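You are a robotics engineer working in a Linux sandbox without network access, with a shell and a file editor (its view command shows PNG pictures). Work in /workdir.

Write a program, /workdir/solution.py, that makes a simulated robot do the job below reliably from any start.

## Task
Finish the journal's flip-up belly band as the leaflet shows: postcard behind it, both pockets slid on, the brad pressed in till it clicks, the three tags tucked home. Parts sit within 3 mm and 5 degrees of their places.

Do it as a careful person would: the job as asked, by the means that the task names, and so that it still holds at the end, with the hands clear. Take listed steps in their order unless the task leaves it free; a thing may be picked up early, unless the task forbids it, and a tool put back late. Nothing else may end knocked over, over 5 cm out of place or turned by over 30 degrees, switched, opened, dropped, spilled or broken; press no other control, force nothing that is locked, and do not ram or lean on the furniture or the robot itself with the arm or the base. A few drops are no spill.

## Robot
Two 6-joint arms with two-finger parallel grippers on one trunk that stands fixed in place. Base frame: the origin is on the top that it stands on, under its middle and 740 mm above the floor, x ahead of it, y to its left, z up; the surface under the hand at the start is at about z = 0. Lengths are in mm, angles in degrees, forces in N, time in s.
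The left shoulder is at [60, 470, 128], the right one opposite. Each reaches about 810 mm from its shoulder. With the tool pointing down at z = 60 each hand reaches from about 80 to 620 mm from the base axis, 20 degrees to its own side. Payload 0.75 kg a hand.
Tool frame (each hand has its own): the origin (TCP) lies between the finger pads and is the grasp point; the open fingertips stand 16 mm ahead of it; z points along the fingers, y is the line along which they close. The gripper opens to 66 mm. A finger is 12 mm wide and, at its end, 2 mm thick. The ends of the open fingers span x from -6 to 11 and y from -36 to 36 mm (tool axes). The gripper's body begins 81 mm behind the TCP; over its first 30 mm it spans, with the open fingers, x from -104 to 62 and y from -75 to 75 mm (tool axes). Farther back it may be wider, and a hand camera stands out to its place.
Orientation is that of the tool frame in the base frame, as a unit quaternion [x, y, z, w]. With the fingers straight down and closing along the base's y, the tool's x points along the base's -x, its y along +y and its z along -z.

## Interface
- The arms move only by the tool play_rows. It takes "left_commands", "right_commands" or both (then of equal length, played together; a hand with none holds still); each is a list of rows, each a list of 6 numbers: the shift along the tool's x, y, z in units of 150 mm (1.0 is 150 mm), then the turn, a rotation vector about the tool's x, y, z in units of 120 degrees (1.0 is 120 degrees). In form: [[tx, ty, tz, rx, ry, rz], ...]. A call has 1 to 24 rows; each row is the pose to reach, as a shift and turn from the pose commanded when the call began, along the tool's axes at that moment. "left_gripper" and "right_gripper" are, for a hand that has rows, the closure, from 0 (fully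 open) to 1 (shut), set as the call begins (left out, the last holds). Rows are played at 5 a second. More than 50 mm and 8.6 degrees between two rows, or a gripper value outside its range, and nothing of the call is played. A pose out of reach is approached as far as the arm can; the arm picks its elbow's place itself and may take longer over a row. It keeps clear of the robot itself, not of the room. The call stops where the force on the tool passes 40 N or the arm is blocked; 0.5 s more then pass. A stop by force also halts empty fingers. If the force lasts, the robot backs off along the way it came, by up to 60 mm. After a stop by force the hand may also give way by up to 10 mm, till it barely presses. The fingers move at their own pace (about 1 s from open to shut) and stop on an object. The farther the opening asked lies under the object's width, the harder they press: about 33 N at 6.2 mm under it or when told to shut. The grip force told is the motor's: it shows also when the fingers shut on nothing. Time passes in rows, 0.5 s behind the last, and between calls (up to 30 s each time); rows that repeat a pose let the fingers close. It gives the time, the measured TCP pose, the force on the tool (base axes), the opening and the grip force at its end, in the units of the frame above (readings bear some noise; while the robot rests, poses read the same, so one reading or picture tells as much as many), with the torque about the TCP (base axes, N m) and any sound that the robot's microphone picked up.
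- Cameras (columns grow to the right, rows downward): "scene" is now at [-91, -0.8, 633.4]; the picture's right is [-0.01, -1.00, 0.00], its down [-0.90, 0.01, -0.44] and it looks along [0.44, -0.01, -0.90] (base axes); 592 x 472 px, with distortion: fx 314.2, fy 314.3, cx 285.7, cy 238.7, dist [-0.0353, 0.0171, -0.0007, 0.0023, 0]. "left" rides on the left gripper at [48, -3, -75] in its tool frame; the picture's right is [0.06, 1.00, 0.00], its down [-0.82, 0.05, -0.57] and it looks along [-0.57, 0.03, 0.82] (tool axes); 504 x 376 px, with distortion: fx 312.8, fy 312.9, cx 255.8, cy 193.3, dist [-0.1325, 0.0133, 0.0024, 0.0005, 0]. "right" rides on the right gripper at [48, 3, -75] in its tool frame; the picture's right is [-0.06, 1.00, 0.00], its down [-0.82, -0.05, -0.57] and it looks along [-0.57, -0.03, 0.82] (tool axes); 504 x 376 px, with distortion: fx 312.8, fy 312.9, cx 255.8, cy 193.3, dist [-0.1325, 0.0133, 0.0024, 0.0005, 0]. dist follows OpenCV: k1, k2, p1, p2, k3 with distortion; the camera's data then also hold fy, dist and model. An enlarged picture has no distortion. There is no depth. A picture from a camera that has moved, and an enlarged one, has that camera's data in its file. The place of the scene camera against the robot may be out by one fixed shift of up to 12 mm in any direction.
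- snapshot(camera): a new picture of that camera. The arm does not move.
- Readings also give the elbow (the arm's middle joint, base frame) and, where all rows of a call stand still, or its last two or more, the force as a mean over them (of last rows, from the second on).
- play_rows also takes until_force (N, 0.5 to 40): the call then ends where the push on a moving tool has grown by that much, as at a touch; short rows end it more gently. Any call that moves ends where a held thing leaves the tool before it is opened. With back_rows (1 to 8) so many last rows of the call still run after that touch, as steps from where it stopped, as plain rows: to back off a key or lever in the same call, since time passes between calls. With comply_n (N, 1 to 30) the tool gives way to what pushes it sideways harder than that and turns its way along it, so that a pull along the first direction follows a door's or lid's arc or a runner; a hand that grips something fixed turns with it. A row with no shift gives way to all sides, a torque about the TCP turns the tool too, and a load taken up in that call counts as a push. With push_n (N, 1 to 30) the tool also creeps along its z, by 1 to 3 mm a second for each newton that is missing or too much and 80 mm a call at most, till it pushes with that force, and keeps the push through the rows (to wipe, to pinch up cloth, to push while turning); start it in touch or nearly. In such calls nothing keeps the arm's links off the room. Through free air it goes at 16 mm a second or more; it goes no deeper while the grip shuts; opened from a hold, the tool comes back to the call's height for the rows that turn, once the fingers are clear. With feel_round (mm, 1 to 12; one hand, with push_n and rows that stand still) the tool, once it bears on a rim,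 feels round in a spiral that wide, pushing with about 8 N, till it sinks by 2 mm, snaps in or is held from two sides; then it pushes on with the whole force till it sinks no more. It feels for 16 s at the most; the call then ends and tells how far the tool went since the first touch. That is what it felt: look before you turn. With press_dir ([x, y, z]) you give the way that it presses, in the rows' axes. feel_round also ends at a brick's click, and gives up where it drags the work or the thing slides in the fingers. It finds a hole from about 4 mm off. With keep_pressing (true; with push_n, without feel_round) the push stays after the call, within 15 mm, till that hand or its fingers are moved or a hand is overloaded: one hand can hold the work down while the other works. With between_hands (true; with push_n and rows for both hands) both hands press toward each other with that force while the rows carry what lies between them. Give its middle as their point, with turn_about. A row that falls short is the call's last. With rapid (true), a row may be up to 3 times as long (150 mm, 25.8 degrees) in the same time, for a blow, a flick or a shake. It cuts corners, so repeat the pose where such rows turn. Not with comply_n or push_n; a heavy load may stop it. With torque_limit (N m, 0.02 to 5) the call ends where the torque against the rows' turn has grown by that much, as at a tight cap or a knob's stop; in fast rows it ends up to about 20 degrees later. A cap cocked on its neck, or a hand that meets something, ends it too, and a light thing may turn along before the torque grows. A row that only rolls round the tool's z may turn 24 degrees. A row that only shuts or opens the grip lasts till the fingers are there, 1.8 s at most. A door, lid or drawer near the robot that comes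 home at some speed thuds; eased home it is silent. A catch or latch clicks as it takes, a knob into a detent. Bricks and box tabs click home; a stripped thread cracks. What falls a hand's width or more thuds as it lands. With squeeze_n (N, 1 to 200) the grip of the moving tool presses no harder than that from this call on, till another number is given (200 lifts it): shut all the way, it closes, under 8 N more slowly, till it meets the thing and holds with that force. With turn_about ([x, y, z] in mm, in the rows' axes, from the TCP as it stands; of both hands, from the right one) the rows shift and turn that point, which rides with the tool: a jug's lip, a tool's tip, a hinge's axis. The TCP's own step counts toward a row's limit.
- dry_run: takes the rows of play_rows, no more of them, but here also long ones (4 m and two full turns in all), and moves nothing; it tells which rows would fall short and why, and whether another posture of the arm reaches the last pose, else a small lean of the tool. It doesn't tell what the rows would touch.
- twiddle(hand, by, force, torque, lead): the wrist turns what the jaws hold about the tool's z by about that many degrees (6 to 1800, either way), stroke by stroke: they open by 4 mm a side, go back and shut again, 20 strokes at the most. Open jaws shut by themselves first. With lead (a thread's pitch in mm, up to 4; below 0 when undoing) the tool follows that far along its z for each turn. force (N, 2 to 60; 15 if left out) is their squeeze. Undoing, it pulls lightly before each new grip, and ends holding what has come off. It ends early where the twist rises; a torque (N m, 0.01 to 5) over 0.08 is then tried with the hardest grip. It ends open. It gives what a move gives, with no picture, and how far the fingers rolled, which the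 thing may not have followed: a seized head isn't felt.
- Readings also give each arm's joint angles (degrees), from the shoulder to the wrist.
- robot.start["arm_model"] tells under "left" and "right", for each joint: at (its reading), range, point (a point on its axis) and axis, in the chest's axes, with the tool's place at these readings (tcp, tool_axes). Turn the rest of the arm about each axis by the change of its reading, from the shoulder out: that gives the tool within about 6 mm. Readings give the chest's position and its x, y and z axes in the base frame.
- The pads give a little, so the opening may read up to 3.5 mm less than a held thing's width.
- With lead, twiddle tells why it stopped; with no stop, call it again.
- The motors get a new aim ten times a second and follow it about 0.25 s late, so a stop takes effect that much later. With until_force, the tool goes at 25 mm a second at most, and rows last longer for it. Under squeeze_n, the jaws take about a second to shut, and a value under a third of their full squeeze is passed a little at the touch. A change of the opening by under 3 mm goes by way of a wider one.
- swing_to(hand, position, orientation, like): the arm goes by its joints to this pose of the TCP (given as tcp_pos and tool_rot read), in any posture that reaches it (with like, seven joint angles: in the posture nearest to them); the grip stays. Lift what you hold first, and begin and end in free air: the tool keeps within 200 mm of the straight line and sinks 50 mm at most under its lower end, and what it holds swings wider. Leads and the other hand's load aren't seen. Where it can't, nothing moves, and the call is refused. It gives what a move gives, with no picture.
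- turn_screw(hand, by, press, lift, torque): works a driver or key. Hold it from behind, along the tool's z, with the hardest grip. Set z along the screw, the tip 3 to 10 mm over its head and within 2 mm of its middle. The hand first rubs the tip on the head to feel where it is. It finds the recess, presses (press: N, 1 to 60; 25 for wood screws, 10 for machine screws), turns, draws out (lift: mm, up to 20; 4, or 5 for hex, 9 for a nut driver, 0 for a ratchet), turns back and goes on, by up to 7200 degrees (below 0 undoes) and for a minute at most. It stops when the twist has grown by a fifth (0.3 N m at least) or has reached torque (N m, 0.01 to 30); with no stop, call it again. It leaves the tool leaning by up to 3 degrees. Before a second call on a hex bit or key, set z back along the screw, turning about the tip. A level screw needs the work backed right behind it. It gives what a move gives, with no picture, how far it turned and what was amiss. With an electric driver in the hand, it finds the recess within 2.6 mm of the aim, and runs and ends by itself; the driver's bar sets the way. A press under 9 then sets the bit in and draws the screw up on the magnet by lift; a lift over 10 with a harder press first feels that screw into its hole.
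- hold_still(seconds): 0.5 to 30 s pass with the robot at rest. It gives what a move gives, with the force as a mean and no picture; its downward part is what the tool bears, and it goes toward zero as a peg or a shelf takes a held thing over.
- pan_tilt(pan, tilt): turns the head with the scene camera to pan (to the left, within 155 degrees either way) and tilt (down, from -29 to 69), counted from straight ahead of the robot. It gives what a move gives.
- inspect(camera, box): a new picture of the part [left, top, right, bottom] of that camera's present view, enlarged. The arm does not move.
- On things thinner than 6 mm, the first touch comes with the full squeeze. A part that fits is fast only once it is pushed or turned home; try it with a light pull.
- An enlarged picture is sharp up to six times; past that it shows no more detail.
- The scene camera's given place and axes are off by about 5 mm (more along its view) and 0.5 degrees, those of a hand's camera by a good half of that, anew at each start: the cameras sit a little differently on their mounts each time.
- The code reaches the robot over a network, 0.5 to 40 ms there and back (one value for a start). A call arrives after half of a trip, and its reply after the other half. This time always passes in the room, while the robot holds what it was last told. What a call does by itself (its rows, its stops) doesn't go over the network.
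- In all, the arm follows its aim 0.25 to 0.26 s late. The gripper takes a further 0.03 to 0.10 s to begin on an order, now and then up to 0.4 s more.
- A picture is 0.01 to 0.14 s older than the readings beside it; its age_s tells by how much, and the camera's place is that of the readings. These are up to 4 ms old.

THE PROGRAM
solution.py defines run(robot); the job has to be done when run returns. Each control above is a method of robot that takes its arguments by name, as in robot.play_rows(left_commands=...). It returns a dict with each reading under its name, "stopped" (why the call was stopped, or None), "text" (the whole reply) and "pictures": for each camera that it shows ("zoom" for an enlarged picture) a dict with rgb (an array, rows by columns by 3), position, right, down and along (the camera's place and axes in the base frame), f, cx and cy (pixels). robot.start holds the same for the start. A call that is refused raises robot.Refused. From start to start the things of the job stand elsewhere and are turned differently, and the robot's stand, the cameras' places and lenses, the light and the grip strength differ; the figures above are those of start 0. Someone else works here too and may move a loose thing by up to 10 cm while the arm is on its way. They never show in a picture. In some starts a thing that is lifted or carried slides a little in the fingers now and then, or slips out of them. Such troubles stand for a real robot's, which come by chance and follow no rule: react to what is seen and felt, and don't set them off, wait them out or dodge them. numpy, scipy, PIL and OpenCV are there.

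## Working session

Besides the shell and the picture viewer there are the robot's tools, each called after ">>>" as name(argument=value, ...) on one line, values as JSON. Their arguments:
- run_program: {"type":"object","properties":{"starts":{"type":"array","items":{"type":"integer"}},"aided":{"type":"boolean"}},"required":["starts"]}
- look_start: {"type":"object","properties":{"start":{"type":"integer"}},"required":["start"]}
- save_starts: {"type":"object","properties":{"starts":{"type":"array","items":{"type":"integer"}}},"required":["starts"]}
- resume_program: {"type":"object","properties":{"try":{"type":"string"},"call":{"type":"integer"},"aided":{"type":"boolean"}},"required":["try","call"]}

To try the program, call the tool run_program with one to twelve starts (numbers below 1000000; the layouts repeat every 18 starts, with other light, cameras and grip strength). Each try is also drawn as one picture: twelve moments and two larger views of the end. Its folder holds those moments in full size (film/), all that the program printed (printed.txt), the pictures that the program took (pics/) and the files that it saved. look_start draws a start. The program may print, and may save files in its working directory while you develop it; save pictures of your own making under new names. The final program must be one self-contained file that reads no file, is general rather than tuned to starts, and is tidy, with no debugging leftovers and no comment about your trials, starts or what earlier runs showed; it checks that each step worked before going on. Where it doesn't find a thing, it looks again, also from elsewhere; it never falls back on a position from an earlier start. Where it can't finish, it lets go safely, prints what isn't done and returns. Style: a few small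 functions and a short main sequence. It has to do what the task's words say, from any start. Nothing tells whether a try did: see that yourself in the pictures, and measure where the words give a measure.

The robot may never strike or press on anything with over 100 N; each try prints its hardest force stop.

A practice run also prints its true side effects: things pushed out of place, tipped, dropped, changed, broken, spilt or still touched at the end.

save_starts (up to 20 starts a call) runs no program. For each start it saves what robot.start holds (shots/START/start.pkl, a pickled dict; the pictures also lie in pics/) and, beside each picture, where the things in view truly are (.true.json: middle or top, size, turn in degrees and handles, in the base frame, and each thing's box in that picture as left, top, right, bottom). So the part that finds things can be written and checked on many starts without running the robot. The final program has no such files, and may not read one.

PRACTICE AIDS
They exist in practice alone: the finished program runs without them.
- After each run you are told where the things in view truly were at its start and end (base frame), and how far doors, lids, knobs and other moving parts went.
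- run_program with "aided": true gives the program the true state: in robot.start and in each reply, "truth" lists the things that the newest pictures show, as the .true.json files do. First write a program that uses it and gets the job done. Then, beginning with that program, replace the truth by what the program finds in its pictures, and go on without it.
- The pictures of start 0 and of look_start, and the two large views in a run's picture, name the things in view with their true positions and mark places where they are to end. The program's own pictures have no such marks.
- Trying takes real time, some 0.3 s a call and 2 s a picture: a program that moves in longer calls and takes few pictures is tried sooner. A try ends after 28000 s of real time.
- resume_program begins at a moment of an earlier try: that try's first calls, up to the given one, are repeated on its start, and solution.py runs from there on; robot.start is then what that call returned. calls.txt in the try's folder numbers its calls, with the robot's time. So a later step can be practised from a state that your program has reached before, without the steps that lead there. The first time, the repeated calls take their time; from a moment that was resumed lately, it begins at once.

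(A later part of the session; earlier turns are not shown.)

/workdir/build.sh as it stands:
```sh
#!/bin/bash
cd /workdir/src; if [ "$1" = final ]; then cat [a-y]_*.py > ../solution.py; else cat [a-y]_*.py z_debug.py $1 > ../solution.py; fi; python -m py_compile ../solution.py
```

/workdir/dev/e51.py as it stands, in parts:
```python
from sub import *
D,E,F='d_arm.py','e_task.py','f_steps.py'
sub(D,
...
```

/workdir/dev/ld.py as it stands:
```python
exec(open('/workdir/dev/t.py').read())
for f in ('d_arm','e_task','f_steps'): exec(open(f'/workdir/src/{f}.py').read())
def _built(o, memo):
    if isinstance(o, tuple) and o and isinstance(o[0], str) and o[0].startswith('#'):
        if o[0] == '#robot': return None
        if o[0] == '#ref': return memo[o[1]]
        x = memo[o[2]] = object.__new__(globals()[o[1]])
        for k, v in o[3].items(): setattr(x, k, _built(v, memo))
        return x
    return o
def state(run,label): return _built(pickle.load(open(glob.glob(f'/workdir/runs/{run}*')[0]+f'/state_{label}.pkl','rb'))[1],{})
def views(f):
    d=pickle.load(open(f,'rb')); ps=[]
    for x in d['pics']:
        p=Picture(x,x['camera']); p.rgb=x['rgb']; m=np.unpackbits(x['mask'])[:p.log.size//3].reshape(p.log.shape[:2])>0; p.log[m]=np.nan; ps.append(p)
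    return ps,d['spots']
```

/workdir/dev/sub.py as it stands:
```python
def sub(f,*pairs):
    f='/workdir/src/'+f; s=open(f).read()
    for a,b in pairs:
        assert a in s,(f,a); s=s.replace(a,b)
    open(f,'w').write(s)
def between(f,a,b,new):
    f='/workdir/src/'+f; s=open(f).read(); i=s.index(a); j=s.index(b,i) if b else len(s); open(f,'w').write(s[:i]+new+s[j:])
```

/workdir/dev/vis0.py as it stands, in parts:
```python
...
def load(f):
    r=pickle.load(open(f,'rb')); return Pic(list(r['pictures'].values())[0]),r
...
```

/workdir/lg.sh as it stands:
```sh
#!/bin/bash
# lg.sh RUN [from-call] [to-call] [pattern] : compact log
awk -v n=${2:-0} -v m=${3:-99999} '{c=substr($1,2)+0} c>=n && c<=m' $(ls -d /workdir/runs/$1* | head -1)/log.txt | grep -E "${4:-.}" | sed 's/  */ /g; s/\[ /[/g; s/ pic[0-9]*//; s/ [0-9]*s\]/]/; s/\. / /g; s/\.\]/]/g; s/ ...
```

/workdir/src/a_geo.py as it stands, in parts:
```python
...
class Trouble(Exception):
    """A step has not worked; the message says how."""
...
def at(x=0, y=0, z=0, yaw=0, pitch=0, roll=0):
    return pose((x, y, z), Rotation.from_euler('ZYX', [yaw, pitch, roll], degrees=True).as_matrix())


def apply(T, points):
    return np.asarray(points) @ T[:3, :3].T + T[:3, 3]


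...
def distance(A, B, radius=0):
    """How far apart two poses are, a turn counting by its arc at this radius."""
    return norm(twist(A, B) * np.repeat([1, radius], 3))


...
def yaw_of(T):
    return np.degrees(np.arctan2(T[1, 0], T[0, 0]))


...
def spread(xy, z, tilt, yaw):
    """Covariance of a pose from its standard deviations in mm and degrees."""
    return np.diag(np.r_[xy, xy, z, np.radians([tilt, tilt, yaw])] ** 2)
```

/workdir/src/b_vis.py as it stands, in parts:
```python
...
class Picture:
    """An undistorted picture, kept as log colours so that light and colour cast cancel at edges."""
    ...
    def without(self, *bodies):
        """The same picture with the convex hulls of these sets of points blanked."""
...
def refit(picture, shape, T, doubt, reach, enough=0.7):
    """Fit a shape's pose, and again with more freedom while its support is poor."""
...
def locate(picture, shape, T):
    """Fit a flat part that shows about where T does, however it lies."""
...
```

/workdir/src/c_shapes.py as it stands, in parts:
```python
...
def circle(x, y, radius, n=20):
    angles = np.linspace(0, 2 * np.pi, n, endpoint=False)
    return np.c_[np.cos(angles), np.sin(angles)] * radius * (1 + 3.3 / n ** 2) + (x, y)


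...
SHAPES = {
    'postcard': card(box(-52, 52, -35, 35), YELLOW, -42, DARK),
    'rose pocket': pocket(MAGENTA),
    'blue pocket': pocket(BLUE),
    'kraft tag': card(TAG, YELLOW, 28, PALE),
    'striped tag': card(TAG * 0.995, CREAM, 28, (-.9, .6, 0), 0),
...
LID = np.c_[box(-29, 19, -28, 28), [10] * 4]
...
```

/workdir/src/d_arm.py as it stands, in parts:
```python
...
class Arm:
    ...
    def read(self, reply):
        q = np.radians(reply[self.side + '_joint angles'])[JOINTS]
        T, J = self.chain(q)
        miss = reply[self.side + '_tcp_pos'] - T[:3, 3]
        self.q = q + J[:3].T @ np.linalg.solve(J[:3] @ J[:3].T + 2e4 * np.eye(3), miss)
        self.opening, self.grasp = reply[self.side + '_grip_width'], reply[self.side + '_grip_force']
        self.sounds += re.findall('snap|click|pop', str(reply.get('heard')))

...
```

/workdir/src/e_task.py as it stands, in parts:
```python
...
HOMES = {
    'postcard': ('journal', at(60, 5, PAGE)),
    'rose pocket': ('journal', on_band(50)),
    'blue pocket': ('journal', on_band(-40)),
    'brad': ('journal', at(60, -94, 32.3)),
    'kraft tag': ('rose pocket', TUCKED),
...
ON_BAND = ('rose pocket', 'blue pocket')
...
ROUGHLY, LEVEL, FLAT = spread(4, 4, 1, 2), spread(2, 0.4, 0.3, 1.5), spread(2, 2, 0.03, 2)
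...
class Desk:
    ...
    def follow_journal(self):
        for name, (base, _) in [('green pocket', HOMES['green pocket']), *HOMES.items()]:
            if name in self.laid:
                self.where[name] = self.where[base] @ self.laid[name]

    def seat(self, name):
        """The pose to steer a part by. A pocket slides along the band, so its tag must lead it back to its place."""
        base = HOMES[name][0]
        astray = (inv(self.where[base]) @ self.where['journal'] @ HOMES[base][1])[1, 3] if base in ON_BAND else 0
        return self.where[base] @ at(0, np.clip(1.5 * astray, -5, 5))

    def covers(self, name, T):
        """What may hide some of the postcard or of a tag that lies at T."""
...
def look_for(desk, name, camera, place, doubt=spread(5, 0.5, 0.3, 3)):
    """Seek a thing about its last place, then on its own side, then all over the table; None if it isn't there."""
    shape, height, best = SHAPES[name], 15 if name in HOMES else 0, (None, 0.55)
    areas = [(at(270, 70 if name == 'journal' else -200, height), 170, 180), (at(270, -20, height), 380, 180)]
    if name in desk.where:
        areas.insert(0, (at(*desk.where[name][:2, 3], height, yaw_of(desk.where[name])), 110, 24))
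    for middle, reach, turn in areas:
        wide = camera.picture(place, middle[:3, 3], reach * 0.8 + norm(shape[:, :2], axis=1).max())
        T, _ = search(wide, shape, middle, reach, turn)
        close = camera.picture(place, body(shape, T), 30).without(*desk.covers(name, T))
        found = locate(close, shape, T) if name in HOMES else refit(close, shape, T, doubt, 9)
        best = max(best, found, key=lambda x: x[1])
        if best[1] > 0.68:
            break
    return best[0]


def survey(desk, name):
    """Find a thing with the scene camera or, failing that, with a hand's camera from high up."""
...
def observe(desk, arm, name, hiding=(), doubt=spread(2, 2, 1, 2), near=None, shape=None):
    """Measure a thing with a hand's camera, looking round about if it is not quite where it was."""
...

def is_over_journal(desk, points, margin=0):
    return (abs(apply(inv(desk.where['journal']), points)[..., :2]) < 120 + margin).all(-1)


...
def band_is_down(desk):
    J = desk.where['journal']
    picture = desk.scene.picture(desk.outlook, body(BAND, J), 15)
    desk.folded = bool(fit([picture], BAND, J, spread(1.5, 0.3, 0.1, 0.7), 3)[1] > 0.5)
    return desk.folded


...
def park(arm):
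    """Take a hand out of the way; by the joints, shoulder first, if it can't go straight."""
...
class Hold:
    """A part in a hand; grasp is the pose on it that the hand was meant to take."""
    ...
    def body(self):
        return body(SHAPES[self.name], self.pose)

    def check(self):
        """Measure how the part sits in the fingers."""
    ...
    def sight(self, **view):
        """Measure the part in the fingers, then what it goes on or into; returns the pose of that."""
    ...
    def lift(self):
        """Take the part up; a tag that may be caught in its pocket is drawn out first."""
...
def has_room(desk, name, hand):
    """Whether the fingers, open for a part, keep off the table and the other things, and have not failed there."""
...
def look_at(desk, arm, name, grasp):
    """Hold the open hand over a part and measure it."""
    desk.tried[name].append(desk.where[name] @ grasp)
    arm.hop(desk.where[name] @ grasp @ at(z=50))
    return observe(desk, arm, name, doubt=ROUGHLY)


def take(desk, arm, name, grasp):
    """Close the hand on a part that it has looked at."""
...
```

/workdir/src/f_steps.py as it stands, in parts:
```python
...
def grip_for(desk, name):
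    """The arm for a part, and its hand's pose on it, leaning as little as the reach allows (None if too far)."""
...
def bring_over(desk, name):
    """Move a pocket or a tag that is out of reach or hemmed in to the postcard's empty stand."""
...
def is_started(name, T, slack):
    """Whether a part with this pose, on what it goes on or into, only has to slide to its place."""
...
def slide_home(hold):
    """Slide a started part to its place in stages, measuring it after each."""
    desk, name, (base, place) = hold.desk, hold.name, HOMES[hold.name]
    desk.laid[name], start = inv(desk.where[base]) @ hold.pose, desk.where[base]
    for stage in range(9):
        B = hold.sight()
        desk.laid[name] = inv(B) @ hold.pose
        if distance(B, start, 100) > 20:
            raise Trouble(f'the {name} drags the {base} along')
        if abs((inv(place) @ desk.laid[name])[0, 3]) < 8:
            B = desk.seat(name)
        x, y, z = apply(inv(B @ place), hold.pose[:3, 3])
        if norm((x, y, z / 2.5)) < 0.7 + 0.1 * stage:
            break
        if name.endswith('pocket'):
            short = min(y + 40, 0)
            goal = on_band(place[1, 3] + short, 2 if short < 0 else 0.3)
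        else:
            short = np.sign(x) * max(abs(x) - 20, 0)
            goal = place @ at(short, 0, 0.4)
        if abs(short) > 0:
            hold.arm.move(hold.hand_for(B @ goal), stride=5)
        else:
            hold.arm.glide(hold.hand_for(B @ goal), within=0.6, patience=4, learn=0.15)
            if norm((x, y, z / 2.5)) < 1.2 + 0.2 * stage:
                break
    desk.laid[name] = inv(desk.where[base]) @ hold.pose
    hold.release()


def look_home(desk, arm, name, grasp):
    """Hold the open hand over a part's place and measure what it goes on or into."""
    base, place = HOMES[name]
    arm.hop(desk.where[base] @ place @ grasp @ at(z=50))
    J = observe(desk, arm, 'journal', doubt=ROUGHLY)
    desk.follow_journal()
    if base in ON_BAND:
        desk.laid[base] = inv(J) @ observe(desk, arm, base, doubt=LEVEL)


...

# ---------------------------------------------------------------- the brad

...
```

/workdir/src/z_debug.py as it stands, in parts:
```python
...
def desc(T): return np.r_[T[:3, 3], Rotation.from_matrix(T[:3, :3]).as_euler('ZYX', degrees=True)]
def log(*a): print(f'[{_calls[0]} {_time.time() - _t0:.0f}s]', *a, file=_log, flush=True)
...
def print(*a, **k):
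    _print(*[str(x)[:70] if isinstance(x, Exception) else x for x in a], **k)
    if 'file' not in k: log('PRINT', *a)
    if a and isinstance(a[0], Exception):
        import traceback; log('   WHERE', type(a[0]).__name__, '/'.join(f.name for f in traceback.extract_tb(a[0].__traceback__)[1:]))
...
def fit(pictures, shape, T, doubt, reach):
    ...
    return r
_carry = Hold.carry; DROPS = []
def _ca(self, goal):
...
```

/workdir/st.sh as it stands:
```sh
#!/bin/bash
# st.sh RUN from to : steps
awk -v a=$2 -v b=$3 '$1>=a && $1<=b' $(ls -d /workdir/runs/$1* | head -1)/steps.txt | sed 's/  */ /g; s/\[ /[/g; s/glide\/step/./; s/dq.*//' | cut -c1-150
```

```bash
cd /workdir; ./lg.sh 052_start131 535 621 'rel|true dotted|true open|PRINT|LOOK|NOT|check'; ./st.sh 052_start131 548 621 | grep -v "hop\|park"
```

```text
[539] true dotted [165.0, -161.0, 47.0] -133.0 0 [41.0, 52.0]
[539] fit165 check dotted tag sup 0.96 at [166.5 -162.2 41.6 47.6 -0 0.6] d [0.3 0.1 0 -0.2 0.4 -0.2]
[543] true dotted [210.0, 218.0, 42.0] -97.0 1 [36.0, 48.0]
[543] fit166 check dotted tag sup 0.96 at [211.6 218.5 37 83.4 -0.8 0.1] d [-0.3 0.1 0.2 0.1 -0.2 0.2]
[544] rel dotted tag [52.3 2.7 16.8 1.1 -1.5 0.1] start_tag
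[548] true dotted [212.0, 216.0, 31.0] -98.0 1 [25.0, 37.0]
[548] fit168 check dotted tag sup 0.95 at [213.5 216.3 25.5 82.5 -0.7 -0.9] d [0.2 0 -0 -0.3 -0.9 -0 ]
[549] rel dotted tag [50.1 0.3 4.7 0.2 -1.4 -1 ] start_tag
[558] true dotted [211.0, 201.0, 27.0] -99.0 2 [20.0, 34.0]
[558] fit170 check dotted tag sup 0.90 at [211.8 201.9 22.2 83.4 1.1 0.3] d [-0.4 -0.2 2.2 -1.8 0.6 1.2]
[559] rel dotted tag [35.1 -0.7 1.7 0.1 0.1 0.3] start_tag
[560] fit172 check dotted tag sup 0.83 at [211.9 201.9 22.1 82.8 1.7 0.1] d [0.2 0 -0.1 -0.7 -0.1 -0.6]
[561] rel dotted tag [35.3 -0.5 1.9 -0.4 0.7 0.2] slide_home
[563] true open journal [253.0, 61.0, 14.0] -97.0 0 [0.0, 28.0]
[563] true dotted [209.0, 183.0, 27.0] -98.0 2 [21.0, 34.0]
[563] fit174 check dotted tag sup 0.91 at [210.3 183.7 21.9 83.4 1.3 0.1] d [0.1 -0.1 0.6 -0.4 0.6 0.1]
[565] rel dotted tag [31.7 -0.4 3.9 -0.5 -0.9 -0.1] slide_home
[567] true open journal [254.0, 50.0, 14.0] -96.0 0 [0.0, 28.0]
[567] true dotted [208.0, 166.0, 27.0] -98.0 2 [21.0, 34.0]
[567] fit183 check dotted tag sup 0.83 at [209.5 166.7 22.2 84.4 0.9 0.2] d [-0.2 0.2 0 1.2 0.5 0.1]
[568] rel dotted tag [20.3 -4.7 -5.1 0.3 3 -1 ] slide_home
[568] PRINT the dotted tag drags the green pocket along
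[569] fit189 check dotted tag sup 0.86 at [209.5 166.6 22 84.3 0.7 0.1] d [-0 -0.1 -0.1 0.2 -0.1 -0.1]
[575] true dotted [208.0, 165.0, 27.0] -98.0 0 [22.0, 33.0]
[582] LOOK dotted tag [23.8 -1 2.3 -1 -1.2 -0.2]
[594] true dotted [207.0, 165.0, 27.0] -98.0 1 [22.0, 33.0]
[594] fit199 check dotted tag sup 0.85 at [208.6 164.4 22.9 83.5 -0.1 0.6] d [0.5 -0.1 0.8 -1.6 -0.2 -0.4]
[595] rel dotted tag [23.1 -1.2 2.2 -1.3 -1.7 0.1] slide_home
[597] true dotted [205.0, 147.0, 28.0] -97.0 1 [22.0, 33.0]
[597] fit201 check dotted tag sup 0.75 at [207.1 147.2 21.2 84.7 -0.1 -1.7] d [0.6 0.3 -1.3 1.3 -2.1 0.1]
[598] true dotted [205.0, 147.0, 27.0] -97.0 1 [22.0, 33.0]
[598] rel dotted tag [5.8 -1.4 0.6 0.2 -1.6 -2.1] slide_home
[605] true dotted [205.0, 142.0, 28.0] -97.0 1 [22.0, 34.0]
[605] fit203 check dotted tag sup 0.83 at [205.5 142 23.4 84.2 0.9 1.1] d [-0.5 -0.1 1.5 0.7 0.8 -0.4]
[606] rel dotted tag [0.5 -0.5 2.7 -0.3 -0.7 0.9] slide_home
[617] true dotted [204.0, 141.0, 27.0] -96.0 0 [22.0, 33.0]
[620] LOOK dotted tag [-0.3 0.1 2 -0.3 -1.7 0.8]
550 l . at [216.5 244.2 29.1 -7.8 -18.7 1.3] w 13.7 g 16 F [-1.7 4.1 0.4] err [-0.9 2.3 -1.2] 
551 l . at [216.6 243.2 28.8 -8.2 -18.8 1.4] w 13.7 g 16 F [-1.1 3. 0.7] err [-0.9 1.3 -1.5] 
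552 l . at [216.7 242.5 29.6 -7.9 -19. 1.2] w 13.7 g 16 F [0.5 0.3 -2.3] err [-0.8 0.6 -0.7] 
553 l . at [217.8 242. 30.2 -8.4 -19. 1.3] w 13.7 g 16 F [-1.4 1.7 -1.3] err [0.3 0. -0.1] 
554 l . at [218.4 240.6 27. -8.1 -19.1 1.3] w 13.8 g 16 F [-0.4 0.2 3.2] err [1. -0.8 0.2] 
555 l . at [216.8 237.2 25.9 -8. -19.2 1.2] w 14.2 g 16 F [-0.9 3.9 -0.6] err [-0.1 -0.2 -1. ] 
556 l . at [216.1 232.2 26. -8.3 -19.1 1.2] w 14.2 g 16 F [-2. 4.7 0.8] err [-0.2 -1.2 -0.9] 
557 l . at [216. 229.4 26. -8.1 -19.2 1.2] w 14.2 g 17 F [0.3 5.8 1.9] err [0.2 -0.1 -0.9] 
562 l slide_home/move at [214. 211.2 25.7 -7.9 -19.7 2.3] w 14.3 g 16 F [-1.7 8.3 6.3]
566 l slide_home/move at [213. 194.1 25.6 -6.8 -20.3 1.4] w 14.2 g 16 F [-1. 11.1 13.5]
570 l release/grip at [213.4 193.2 25.8 -6.9 -20.2 1.5] w 27.3 g 0 F [-0.3 8.3 11.7]
571 l release/move at [211.8 194.7 50. -6.9 -20.2 1.5] w 28.2 g 0 F [0.2 0.6 -3.4]
572 l release/grip at [211.7 193.7 50.9 -6.9 -20. 1.4] w 66.2 g 0 F [-0.1 -1.2 -3.4]
583 l take/move at [210.5 193.4 45.9 -7.1 0.6 0.5] w 66.2 g 0 F [-1.9 2.3 0.6]
585 l take/grip at [210.7 192.6 45.9 -7.1 0.5 0.3] w 28.0 g 0 F [-0.6 2.1 0.8]
586 l . at [210.6 193.2 42.5 -7.1 0.8 0.8] w 28.0 g 0 F [-1.4 2.7 0.8] err [-0.6 0.9 -0.3] 
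587 l . at [210.6 193.1 39. -6.5 0.8 1.8] w 28.0 g 0 F [-2.2 4.2 0.3] err [-1. 1.2 -0.6] 
588 l . at [211. 192.8 38.9 -6.3 1.1 1.9] w 28.0 g 0 F [-1.6 3.9 -0.4] err [-0.6 0.9 -0.7] 
589 l . at [211.2 191.5 37.3 -6.3 1. 1.6] w 28.0 g 0 F [0.5 -1.5 2. ] err [-0.1 -1. 1.5] 
590 l . at [211.8 192.2 33.1 -6.4 1.1 1.6] w 28.0 g 0 F [0.5 -0.6 1.8] err [0.3 0.1 0.5] 
591 l . at [211.1 192.1 29. -6.4 0.8 1.7] w 28.0 g 0 F [1.4 -0.9 2.5] err [-0.3 -0.1 -0.6] 
592 l take/grip at [210.8 192.3 27.9 -6.2 1. 1.8] w 14.0 g 13 F [1.2 -0.5 4.9]
593 l take/grip at [210.8 192.3 27.8 -6.2 1. 1.7] w 14.0 g 13 F [1.3 -0.2 4.5]
596 l slide_home/move at [208.1 174.9 26.8 -5. 0.7 0.2] w 14.0 g 13 F [-0.1 5.4 6.7]
599 l . at [207.8 172.8 27.1 -5. 1.6 -0.7] w 13.9 g 13 F [-0.5 4.3 4.2] err [0.5 0.7 0.7] 
600 l . at [207.2 171.3 27. -5.1 2.7 -1.4] w 13.9 g 13 F [-0.7 5.5 4.8] err [0.7 2. 1. ] 
601 l . at [207. 170.8 27.1 -5.2 2.7 -1.5] w 13.9 g 12 F [-1.3 5.9 5.4] err [0.5 1.5 1.1] 
602 l . at [207.3 170.6 26.8 -5.2 2.7 -1.5] w 13.9 g 13 F [-1.1 4.7 4.2] err [0.8 1.3 0.8] 
603 l . at [207.2 170.2 26.8 -5.2 2.7 -1.5] w 13.9 g 12 F [-1.4 5.8 4.5] err [0.7 0.9 0.8] 
604 l . at [207.4 170. 26.7 -5.2 2.7 -1.5] w 13.9 g 13 F [-2. 6. 6.7] err [0.8 0.7 0.7] 
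607 l . at [207.6 168.3 26.7 -4.9 1.6 -2.6] w 14.0 g 13 F [2.7 -3.7 2.4] err [1. -1.3 2.7] 
608 l . at [207.7 168.4 26.4 -5.2 1.5 -2.8] w 14.0 g 13 F [1.1 0.3 11.3] err [1.1 -1.2 2.4] 
609 l . at [207.6 168.4 26.2 -5.2 1.5 -2.8] w 14.0 g 13 F [-0.2 2.4 8.4] err [1. -1.2 2.2] 
610 l . at [207.6 168.3 26.2 -5.1 1.6 -2.7] w 14.0 g 13 F [0.6 2. 8. ] err [0.9 -1.2 2.2] 
611 l . at [207.5 168.3 26.1 -5.1 1.6 -2.7] w 14.0 g 14 F [1.8 -0.2 10.8] err [0.9 -1.2 2.1] 
612 l release/grip at [205.7 167.6 24.2 -5.1 1.9 -2.7] w 28.1 g 0 F [-0.7 -0.8 10.4]
613 l release/move at [204.1 168.9 48.5 -5. 1.9 -2.6] w 28.1 g 0 F [-0.2 0.3 -2.2]
614 l release/grip at [204. 168.7 49.2 -5.1 1.9 -2.5] w 66.0 g 0 F [0.2 -0.2 -2. ]
```

```bash
cd /workdir; for r in runs/05[02]_*; do grep -E "rel (kraft|striped)|LOOK (kraft|striped)" $r/log.txt | sed 's/.*tag \[//; s/\].*//' | awk '$1<10 && $1>-5 {printf "%.1f ", $2}'; echo; done | head -30; grep -h "look_for journal" runs/05[02]_*/log.txt | awk '{for(i=1;i<=NF;i++) if($i=="sup") print $(i+1)}' | sort -n | uniq -c | awk '{printf "%s:%s ", $2,$1}'; echo; ./lg.sh 052_start133 0 130 'journal' | head -20; cat dev/t.py
```

```text
-0.0 1.0 -0.2 0.6 0.8 0.3 -0.3 0.3 
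0.4 0.0 0.3 -1.0 -0.1 -0.9 
0.7 0.3 0.2 -0.8 -0.8 
0.8 0.4 0.3 -1.2 -1.2 


-0.2 -1.2 0.2 0.2 
0.3 -0.5 0.0 -1.1 -0.1 0.0 -0.7 -0.0 
-0.0 -0.5 -1.1 -0.4 -0.7 -0.9 -0.6 
0.8 -0.4 0.1 -0.4 0.9 -0.5 -0.5 -0.6 -0.5 

0.3 -0.4 0.8 0.5 -0.3 0.5 
-0.8 -0.8 0.4 -0.1 -0.8 0.0 0.9 1.2 0.3 
0.7 0.1 -0.3 0.7 0.1 0.9 
-0.2 -0.7 0.3 -1.2 -0.1 -0.8 -0.1 
0.1 -0.6 -0.6 2.0 -0.6 1.8 1.5 -0.9 1.9 1.4 1.7 -0.0 2.2 1.9 0.3 0.8 0.2 -0.4 1.9 1.0 -0.8 1.7 1.3 -0.8 1.7 -0.3 1.5 -0.7 2.1 -0.5 1.8 1.5 -0.9 1.7 -0.2 2.2 1.9 -0.5 2.4 1.8 -0.2 2.2 -0.6 2.0 1.5 -0.9 0.1 -0.9 0.7 0.0 1.3 0.0 -0.8 2.7 0.1 2.4 0.9 0.8 0.0 1.1 1.8 0.6 2.4 1.9 -0.1 2.6 1.0 
0.8 3.7 1.1 0.6 -0.4 -0.9 0.3 -0.9 
0.8 -0.4 -0.3 0.2 -1.0 -0.9 
0.3 -0.5 -0.9 0.2 -0.7 -0.4 -1.0 -0.4 
0.2 1.4 0.6 0.9 0.4 0.4 0.0 0.2 0.7 0.1 
0.1 -0.3 0.4 0.7 0.8 -0.6 -0.1 -0.3 0.0 
0.1 -0.8 0.3 -0.4 -0.4 -0.9 -0.2 
0.3 -0.4 0.5 -0.8 -0.7 -0.4 -0.3 -0.1 
0.17:2 0.20:1 0.23:1 0.25:10 0.26:9 0.27:3 0.28:2 0.29:8 0.30:3 0.31:8 0.32:7 0.33:1 0.34:8 0.35:9 0.36:9 0.37:8 0.38:5 0.39:5 0.40:5 0.41:1 0.43:1 0.50:4 0.51:10 0.52:9 0.53:16 0.54:5 0.55:2 0.56:5 0.58:2 0.59:6 0.60:15 0.61:21 0.62:13 0.63:9 0.64:17 0.66:5 0.67:10 0.71:3 0.72:2 0.73:5 0.74:2 0.78:1 0.84:1 0.85:15 0.86:24 0.87:8 0.88:4 0.89:6 0.90:58 0.91:103 0.92:105 0.93:34 0.94:19 0.95:13 0.96:29 0.97:13 
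[0] TRUTH0 {'open journal': ([223.0, 71.0, 14.0], -95.0), 'fern postcard': ([168.0, -175.0, 20.0], -90.0), 'rose pocket': ([330.0,
[8] fit0 look_for journal sup 0.74 at [217.8 75 4.9 -95.3 -0.8 1.8] d [-3.3 -3.2 4.9 -0.9 -1.7 0.7]
[29] fit14 sight_journal sup 0.85 at [223.8 81.3 -2.5 -94.7 1.1 -0.7] d [-10.3 -1.8 -2.5 1.1 0.6 -3.4]
[29] fit15 sight_journal sup 0.85 at [223.8 81.3 -2.5 -94.7 1.1 -0.7] d [-0 -0 -0 -0 -0 0]
[32] fit16 sight_journal sup 0.86 at [217.9 74.5 -0.9 -95.2 -0.1 -0.1] d [0.1 -0.4 -0.9 -0.1 0.1 0.1]
[32] fit17 sight_journal sup 0.86 at [217.9 74.5 -0.9 -95.2 -0.1 -0.1] d [0 0 0 0 0 0]
[35] fit18 sight_journal sup 0.90 at [218.5 75.1 -0.1 -95.2 0.1 0 ] d [0.7 0.2 -0.1 0.1 -0.1 0.1]
[35] fit19 sight_journal sup 0.90 at [218.5 75.1 -0.1 -95.2 0.1 0 ] d [-0 -0 0 0 0 -0]
[38] fit20 look_for journal sup 0.92 at [221.4 75.3 -2.9 -95 0.7 -1.9] d [-4.5 0.4 -2.9 0.8 1.9 0.4]
[43] fit23 sight_journal sup 0.97 at [214.2 63.6 -6 -94.2 -1.3 -2.8] d [0.9 -3.6 -3.1 -1.9 1 0.8]
[43] fit24 sight_journal sup 0.97 at [214.2 63.6 -6 -94.2 -1.3 -2.8] d [-0 0 0 0 0 -0]
[46] fit25 sight_journal sup 0.92 at [227.8 74.2 0.8 -95.9 1.2 -1.3] d [-1.8 -9.2 3.7 0.5 -0.6 -4.9]
[46] fit26 sight_journal sup 0.92 at [227.8 74.2 0.8 -95.9 1.2 -1.3] d [0 0 0 0 -0 -0]
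[49] fit27 sight_journal sup 0.91 at [220.9 73.6 -5.9 -95.3 0.4 -2.3] d [-0.5 -1.7 -3 -0.2 0.4 -4.3]
[49] fit28 sight_journal sup 0.91 at [220.9 73.6 -5.9 -95.3 0.4 -2.3] d [0 -0 -0 0 -0 -0]
[52] fit29 look_for journal sup 0.73 at [217.7 74.9 0 -95.3 0 0 ] d [-3.7 -0.5 0 0 -0 -0.4]
[54] fit30 look_for journal sup 0.92 at [221.4 75.3 -2.9 -95 0.7 -1.9] d [-4.4 0.5 -2.9 0.8 1.8 0.4]
[61] true open journal [256.0, 65.0, 14.0] -95.0 0 [0.0, 28.0]
[62] fit31 look_for journal sup 0.71 at [249.5 69.3 -0.6 -95.3 -0 0.2] d [-4.6 2.1 -0.6 -0 -0.2 -0.3]
[88] fit41 observe journal sup 0.79 at [247.2 67.4 3.1 -96.3 -0 0.2] d [-2.3 -1.9 3.7 0 0 -1 ]
import pickle,glob,sys,time
for f in ('a_geo','b_vis','c_shapes'): exec(open(f'/workdir/src/{f}.py').read())
np.set_printoptions(precision=2,suppress=True,linewidth=200)
TN={'postcard':'fern postcard','rose pocket':'rose pocket','blue pocket':'blue pocket','kraft tag':'kraft button tag','striped tag':'striped button tag','dotted tag':'dotted button tag','brad':'brass brad','journal':'open journal'}
def cam(d): return pose(d['position'],Rotation.from_matrix(np.array([d['right'],d['down'],d['along']]).T).as_matrix())
def load(f):
    r=pickle.load(open(f,'rb')); d=list(r['pictures'].values())[0]; p=Picture(d,cam(d)); p.rgb=d['rgb']; return p,r
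def true_pose(r,n):
    t=[t for t in r['truth'] if t['name']==TN[n]]
    if t: t=t[0]; return at(*t['centre'][:2],t['foot_top_z'][0],t.get('yaw',0))
def draw(p,items,sc=1):
    im=cv2.resize(p.rgb[:,:,::-1],None,fx=sc,fy=sc,interpolation=cv2.INTER_CUBIC)
    for shape,T in items:
        shape=shape(apply(inv(T),p.camera[:3,3])) if callable(shape) else shape
        a,b=silhouette(shape,T,p.camera[:3,3]); u=np.clip((p.pixels((a+b)/2)+.5)*sc-.5,-999,9999)
        for x in u: cv2.circle(im,tuple(np.round(x*16).astype(int).tolist()),16,(0,255,0),-1,cv2.LINE_AA,4)
    return im
def sheet(ims,cols,n='a'):
    H=max(i.shape[0] for i in ims);W=max(i.shape[1] for i in ims)
    ims=[np.pad(i,((0,H-i.shape[0]),(0,W-i.shape[1]),(0,0))) for i in ims]; ims+=[ims[0]*0]*(-len(ims)%cols)
    cv2.imwrite(f'/workdir/pics/{n}.png',np.vstack([np.hstack(ims[i:i+cols]) for i in range(0,len(ims),cols)]))
def desc(T): return np.r_[T[:3,3],Rotation.from_matrix(T[:3,:3]).as_euler('ZYX',degrees=True)]
def tool(r,s): return pose(r[s+'_tcp_pos'],Rotation.from_quat(r[s+'_tool_rot']).as_matrix())
def mounts():
    o={}
    for side in('left','right'):
        Cs=[inv(tool(st,side))@cam(st['pictures'][side]) for st in (pickle.load(open(f'/workdir/shots/{s}/start.pkl','rb')) for s in range(18))]
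        o[side]=pose(np.mean([C[:3,3] for C in Cs],0),Rotation.from_matrix([C[:3,:3] for C in Cs]).mean().as_matrix()); o[side+'_sd']=np.std([twist(o[side],C) for C in Cs],0)
    return o
```

```bash
cd /workdir/dev; cat > e1.py <<'EOF'
from sub import *
sub('e_task.py',
("""        return self.where[base] @ at(0, np.clip(1.5 * astray, -5, 5))
""", """        lead = astray + 2 * np.sign(astray) if abs(astray) > 1.2 else astray / 2  # a tag has 2 mm of play each way
        return self.where[base] @ at(0, np.clip(lead, -6, 6))

    def misplacement(self, name):
        \"\"\"How far a started part is off its place, and so its pocket if it has one (mm; 1.5 degrees count as 1).\"\"\"
        base, place = HOMES[name]
        offs = [inv(place) @ self.laid[name]]
        if base in ON_BAND:
            pocket_off = inv(HOMES[base][1]) @ self.laid[base]
            offs += [pocket_off, inv(place) @ pocket_off @ self.laid[name]]
        return max(max(norm(off[:2, 3]), abs(yaw_of(off)) / 1.5) for off in offs)
"""),
("""        found = locate(close, shape, T) if name in HOMES else refit(close, shape, T, doubt, 9)
        best = max(best, found, key=lambda x: x[1])
        if best[1] > 0.68:
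""", """        for x, y in [(0, 0)] if name in HOMES else [(0, 0), *circle(0, 0, 5, 4)]:  # thick things show double edges
            if best[1] < 0.85:
                found = locate(close, shape, T) if name in HOMES else refit(close, shape, at(x, y) @ T, doubt, 9)
                best = max(best, found, key=lambda x: x[1])
        if best[1] > 0.68:
"""),
("""def is_over_journal(""", '''def gauge(desk, name):
    """Measure a started part on the journal, from the scene camera's view of both; None if it doesn't show there."""
    park(desk.left)
    park(desk.right)
    J, (base, place) = survey(desk, 'journal'), HOMES[name]
    desk.follow_journal()
    off = inv(place) @ desk.laid[name]
    T = J @ place @ at(*off[:2, 3], 0, yaw_of(off))
    picture = desk.scene.picture(desk.outlook, body(SHAPES[name], T), 20).without(*desk.covers(name, T))
    T, support = refit(picture, SHAPES[name], T, spread(3, 0.05, 0.05, 2), 5, enough=0.6)
    if support > 0.4:
        desk.laid[name] = inv(J) @ T
        desk.follow_journal()
        return desk.laid[name]
    return None


def is_over_journal('''))
sub('f_steps.py',
("""    desk.laid[name], start = inv(desk.where[base]) @ hold.pose, desk.where[base]
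    for stage in range(9):
        B = hold.sight()
        desk.laid[name] = inv(B) @ hold.pose
        if distance(B, start, 100) > 20:
""", """    desk.laid[name], seen = inv(desk.where[base]) @ hold.pose, []
    for stage in range(10):
        if base == 'journal' and desk.misplacement(name) < 10:  # from here little of the journal shows
            hold.check()
        else:
            hold.sight()
        B = desk.where[base]
        desk.laid[name], seen = inv(B) @ hold.pose, seen + [B]
        if distance(B, seen[max(stage - 1, 0)], 100) > (15 if base == 'journal' else 8):
"""),
("""            short = np.sign(x) * max(abs(x) - 20, 0)
            goal = place @ at(short, 0, 0.4)
""", """            short = np.sign(x) * max(abs(x) - 14, 0)
            goal = place @ at(short, 0, 0.5 + np.clip(z / 2, 0, 1.2))  # pressed down, it would drag the journal
"""),
("""    J = observe(desk, arm, 'journal', doubt=ROUGHLY)
    desk.follow_journal()
""", """    J = observe(desk, arm, 'journal', doubt=spread(4, 4, 0.03, 2))
    desk.follow_journal()
"""))
EOF
python e1.py; grep -n "def place_part" -A32 ../src/f_steps.py | head -5
```

```text
156:def place_part(desk, name):
157-    """Get a flat part to its place from wherever it is now, till a look from above finds it there."""
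158-    kind, (base, place) = name.split()[-1], HOMES[name]
159-    if name not in desk.laid:
160-        T = survey(desk, name)
```

```bash
cd /workdir/dev; cat > e2.py <<'EOF'
from sub import *
between('f_steps.py', 'def place_part(', '# ---------------------------------------------------------------- the brad', '''def examine(desk, arm, name, grasp):
    """Measure a part and its place, and note whether it is started there; the open hand stays over the part."""
    base = HOMES[name][0]
    anchor = base if name.endswith('tag') else name
    gauged = gauge(desk, anchor) if anchor in desk.laid and anchor != 'green pocket' else None
    if name.endswith('tag') or norm((desk.where[name] - desk.where['journal'])[:2, 3]) < 170:
        look_home(desk, arm, name, grasp)
    slack = 2.2 if desk.laid.pop(name, None) is None else 3.3
    T = look_at(desk, arm, name, grasp)
    if name == 'dotted tag' and desk.covers(name, T):
        observe(desk, arm, base, doubt=spread(2, 2, 0.3, 1.5), near=apply(desk.where[base], LID * (1.5, 1.5, 1)))
    if gauged is not None:  # this tells best where the journal lies under the hand
        shift = (desk.where[anchor] - desk.where['journal'] @ gauged)[:2, 3]
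        desk.where['journal'] = at(*shift * (norm(shift) < 8)) @ desk.where['journal']
    if base in ON_BAND:
        desk.laid[base] = inv(desk.where['journal']) @ desk.where[base]
    if is_started(name, inv(desk.where[base]) @ T, slack):
        desk.laid[name] = inv(desk.where[base]) @ T


def place_part(desk, name):
    """Get a flat part to its place from wherever it is now, till the cameras find it there."""
    if name not in desk.laid:
        T = survey(desk, name)
        grasp = grip_for(desk, name)[1]
        if name == 'postcard':
            band_is_down(desk)
        elif not desk.covers(name, T) and (grasp is None or not has_room(desk, name, T @ grasp)):
            bring_over(desk, name)
    for tolerance in (2, 2, 2.4, 2.8) if name in desk.laid else (1.5, 1.7, 2, 2.4, 2.8):
        arm, grasp = grip_for(desk, name)
        if grasp is None:
            raise Trouble(f'the {name} is out of reach')
        examine(desk, arm, name, grasp)
        if name in desk.laid and desk.misplacement(name) < tolerance:
            return
        hold = take(desk, arm, name, grasp)
        if name not in desk.laid:
            hold.lift()
            {'postcard': lay_postcard, 'pocket': thread_pocket, 'tag': start_tag}[name.split()[-1]](hold)
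        slide_home(hold)
    raise Trouble(f'the {name} does not stay in its place')


''')
sub('f_steps.py', ("""    J = observe(desk, arm, 'journal', doubt=spread(4, 4, 0.03, 2))
    desk.follow_journal()
    if base in ON_BAND:
        desk.laid[base] = inv(J) @ observe(desk, arm, base, doubt=LEVEL)
""", """    observe(desk, arm, 'journal', doubt=4 * FLAT)
    desk.follow_journal()
    if base in ON_BAND:
        observe(desk, arm, base, doubt=LEVEL)
"""))
sub('z_debug.py', ("_carry = Hold.carry;", """_gauge = gauge
def gauge(desk, name):
    r = _gauge(desk, name); log('GAUGE', name, None if r is None else desc(inv(HOMES[name][1]) @ r).round(1)); return r
_exa = examine
def examine(desk, arm, name, grasp):
    _exa(desk, arm, name, grasp)
    if name in desk.laid: log('MIS', name, round(desk.misplacement(name), 1))
_carry = Hold.carry;"""))
EOF
python e2.py; cd ..; ./build.sh; cat > dev/mj.py <<'EOF'
from ld import *
import re
for d in sorted(glob.glob('/workdir/runs/05[02]*')):
    L=open(d+'/log.txt').read(); out=[]
    ks=re.findall(r'fit(\d+) pic(\d+) look_for journal sup (\S+)',L); seen=set()
    for k,pic,s in ks:
        if pic in seen: continue
        seen.add(pic)
        if 0.6<float(s)<0.86 and len(out)<5:
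            F=pickle.load(open(f'{d}/fit{k}.pkl','rb')); p=Picture(F['pics'][0],F['pics'][0]['camera']); t=time.time()
            r=[refit(p,SHAPES['journal'],at(x,y)@F['T0'],F['doubt'],9)[1] for x,y in [(0,0),*circle(0,0,5,4)]]
            out.append(f"{k}:"+' '.join(f'{x:.2f}' for x in r)+f' {time.time()-t:.1f}s')
    print(d[-8:],' | '.join(out))
EOF
cd dev; python mj.py
```

```text
start110 48:0.78 0.91 0.77 0.73 0.91 0.5s
start111 213:0.85 0.85 0.85 0.85 0.85 0.4s
start112 197:0.64 0.64 0.64 0.64 0.64 2.3s | 221:0.63 0.63 0.63 0.63 0.63 2.2s | 247:0.64 0.64 0.64 0.64 0.64 2.1s | 274:0.64 0.64 0.64 0.64 0.64 1.7s
start114 231:0.62 0.61 0.62 0.53 0.62 1.6s | 236:0.61 0.61 0.61 0.61 0.61 1.9s | 269:0.62 0.61 0.61 0.62 0.61 2.0s | 294:0.61 0.60 0.61 0.52 0.61 1.6s | 304:0.61 0.61 0.61 0.61 0.61 2.2s
start115 
start118 98:0.62 0.62 0.63 0.51 0.63 1.8s | 113:0.64 0.63 0.63 0.51 0.63 1.7s | 128:0.62 0.62 0.62 0.50 0.62 1.6s | 143:0.62 0.62 0.62 0.51 0.62 1.7s
_start12 195:0.67 0.67 0.67 0.68 0.67 1.7s | 200:0.67 0.67 0.67 0.67 0.67 1.9s | 205:0.67 0.67 0.67 0.67 0.67 1.6s | 234:0.61 0.61 0.60 0.52 0.61 1.7s | 244:0.61 0.62 0.59 0.52 0.60 1.9s
start121 209:0.85 0.86 0.85 0.86 0.86 0.4s | 217:0.85 0.85 0.85 0.85 0.85 0.4s | 221:0.85 0.85 0.85 0.85 0.85 0.4s | 225:0.85 0.85 0.85 0.85 0.85 0.4s
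start122 
start123 
0_start8 
start126 
start130 
start131 
start132 
start133 0:0.74 0.91 0.74 0.74 0.74 0.4s | 29:0.73 0.92 0.73 0.74 0.74 0.4s | 31:0.71 0.92 0.71 0.71 0.71 0.4s | 60:0.72 0.93 0.72 0.72 0.72 0.4s | 63:0.73 0.92 0.73 0.73 0.73 0.4s
start134 226:0.84 0.84 0.84 0.84 0.84 0.4s | 229:0.85 0.85 0.85 0.85 0.85 0.4s | 237:0.85 0.85 0.85 0.85 0.85 0.4s | 241:0.85 0.85 0.85 0.85 0.85 0.4s
start135 
start136 
start137 
start138 188:0.85 0.85 0.85 0.73 0.85 0.4s | 191:0.85 0.85 0.85 0.85 0.85 0.3s | 195:0.85 0.85 0.85 0.85 0.85 0.4s | 199:0.85 0.85 0.85 0.85 0.85 0.3s
start142 
start143 220:0.85 0.85 0.85 0.85 0.85 0.4s | 231:0.85 0.85 0.85 0.85 0.85 0.6s | 235:0.85 0.84 0.85 0.85 0.85 0.6s
```

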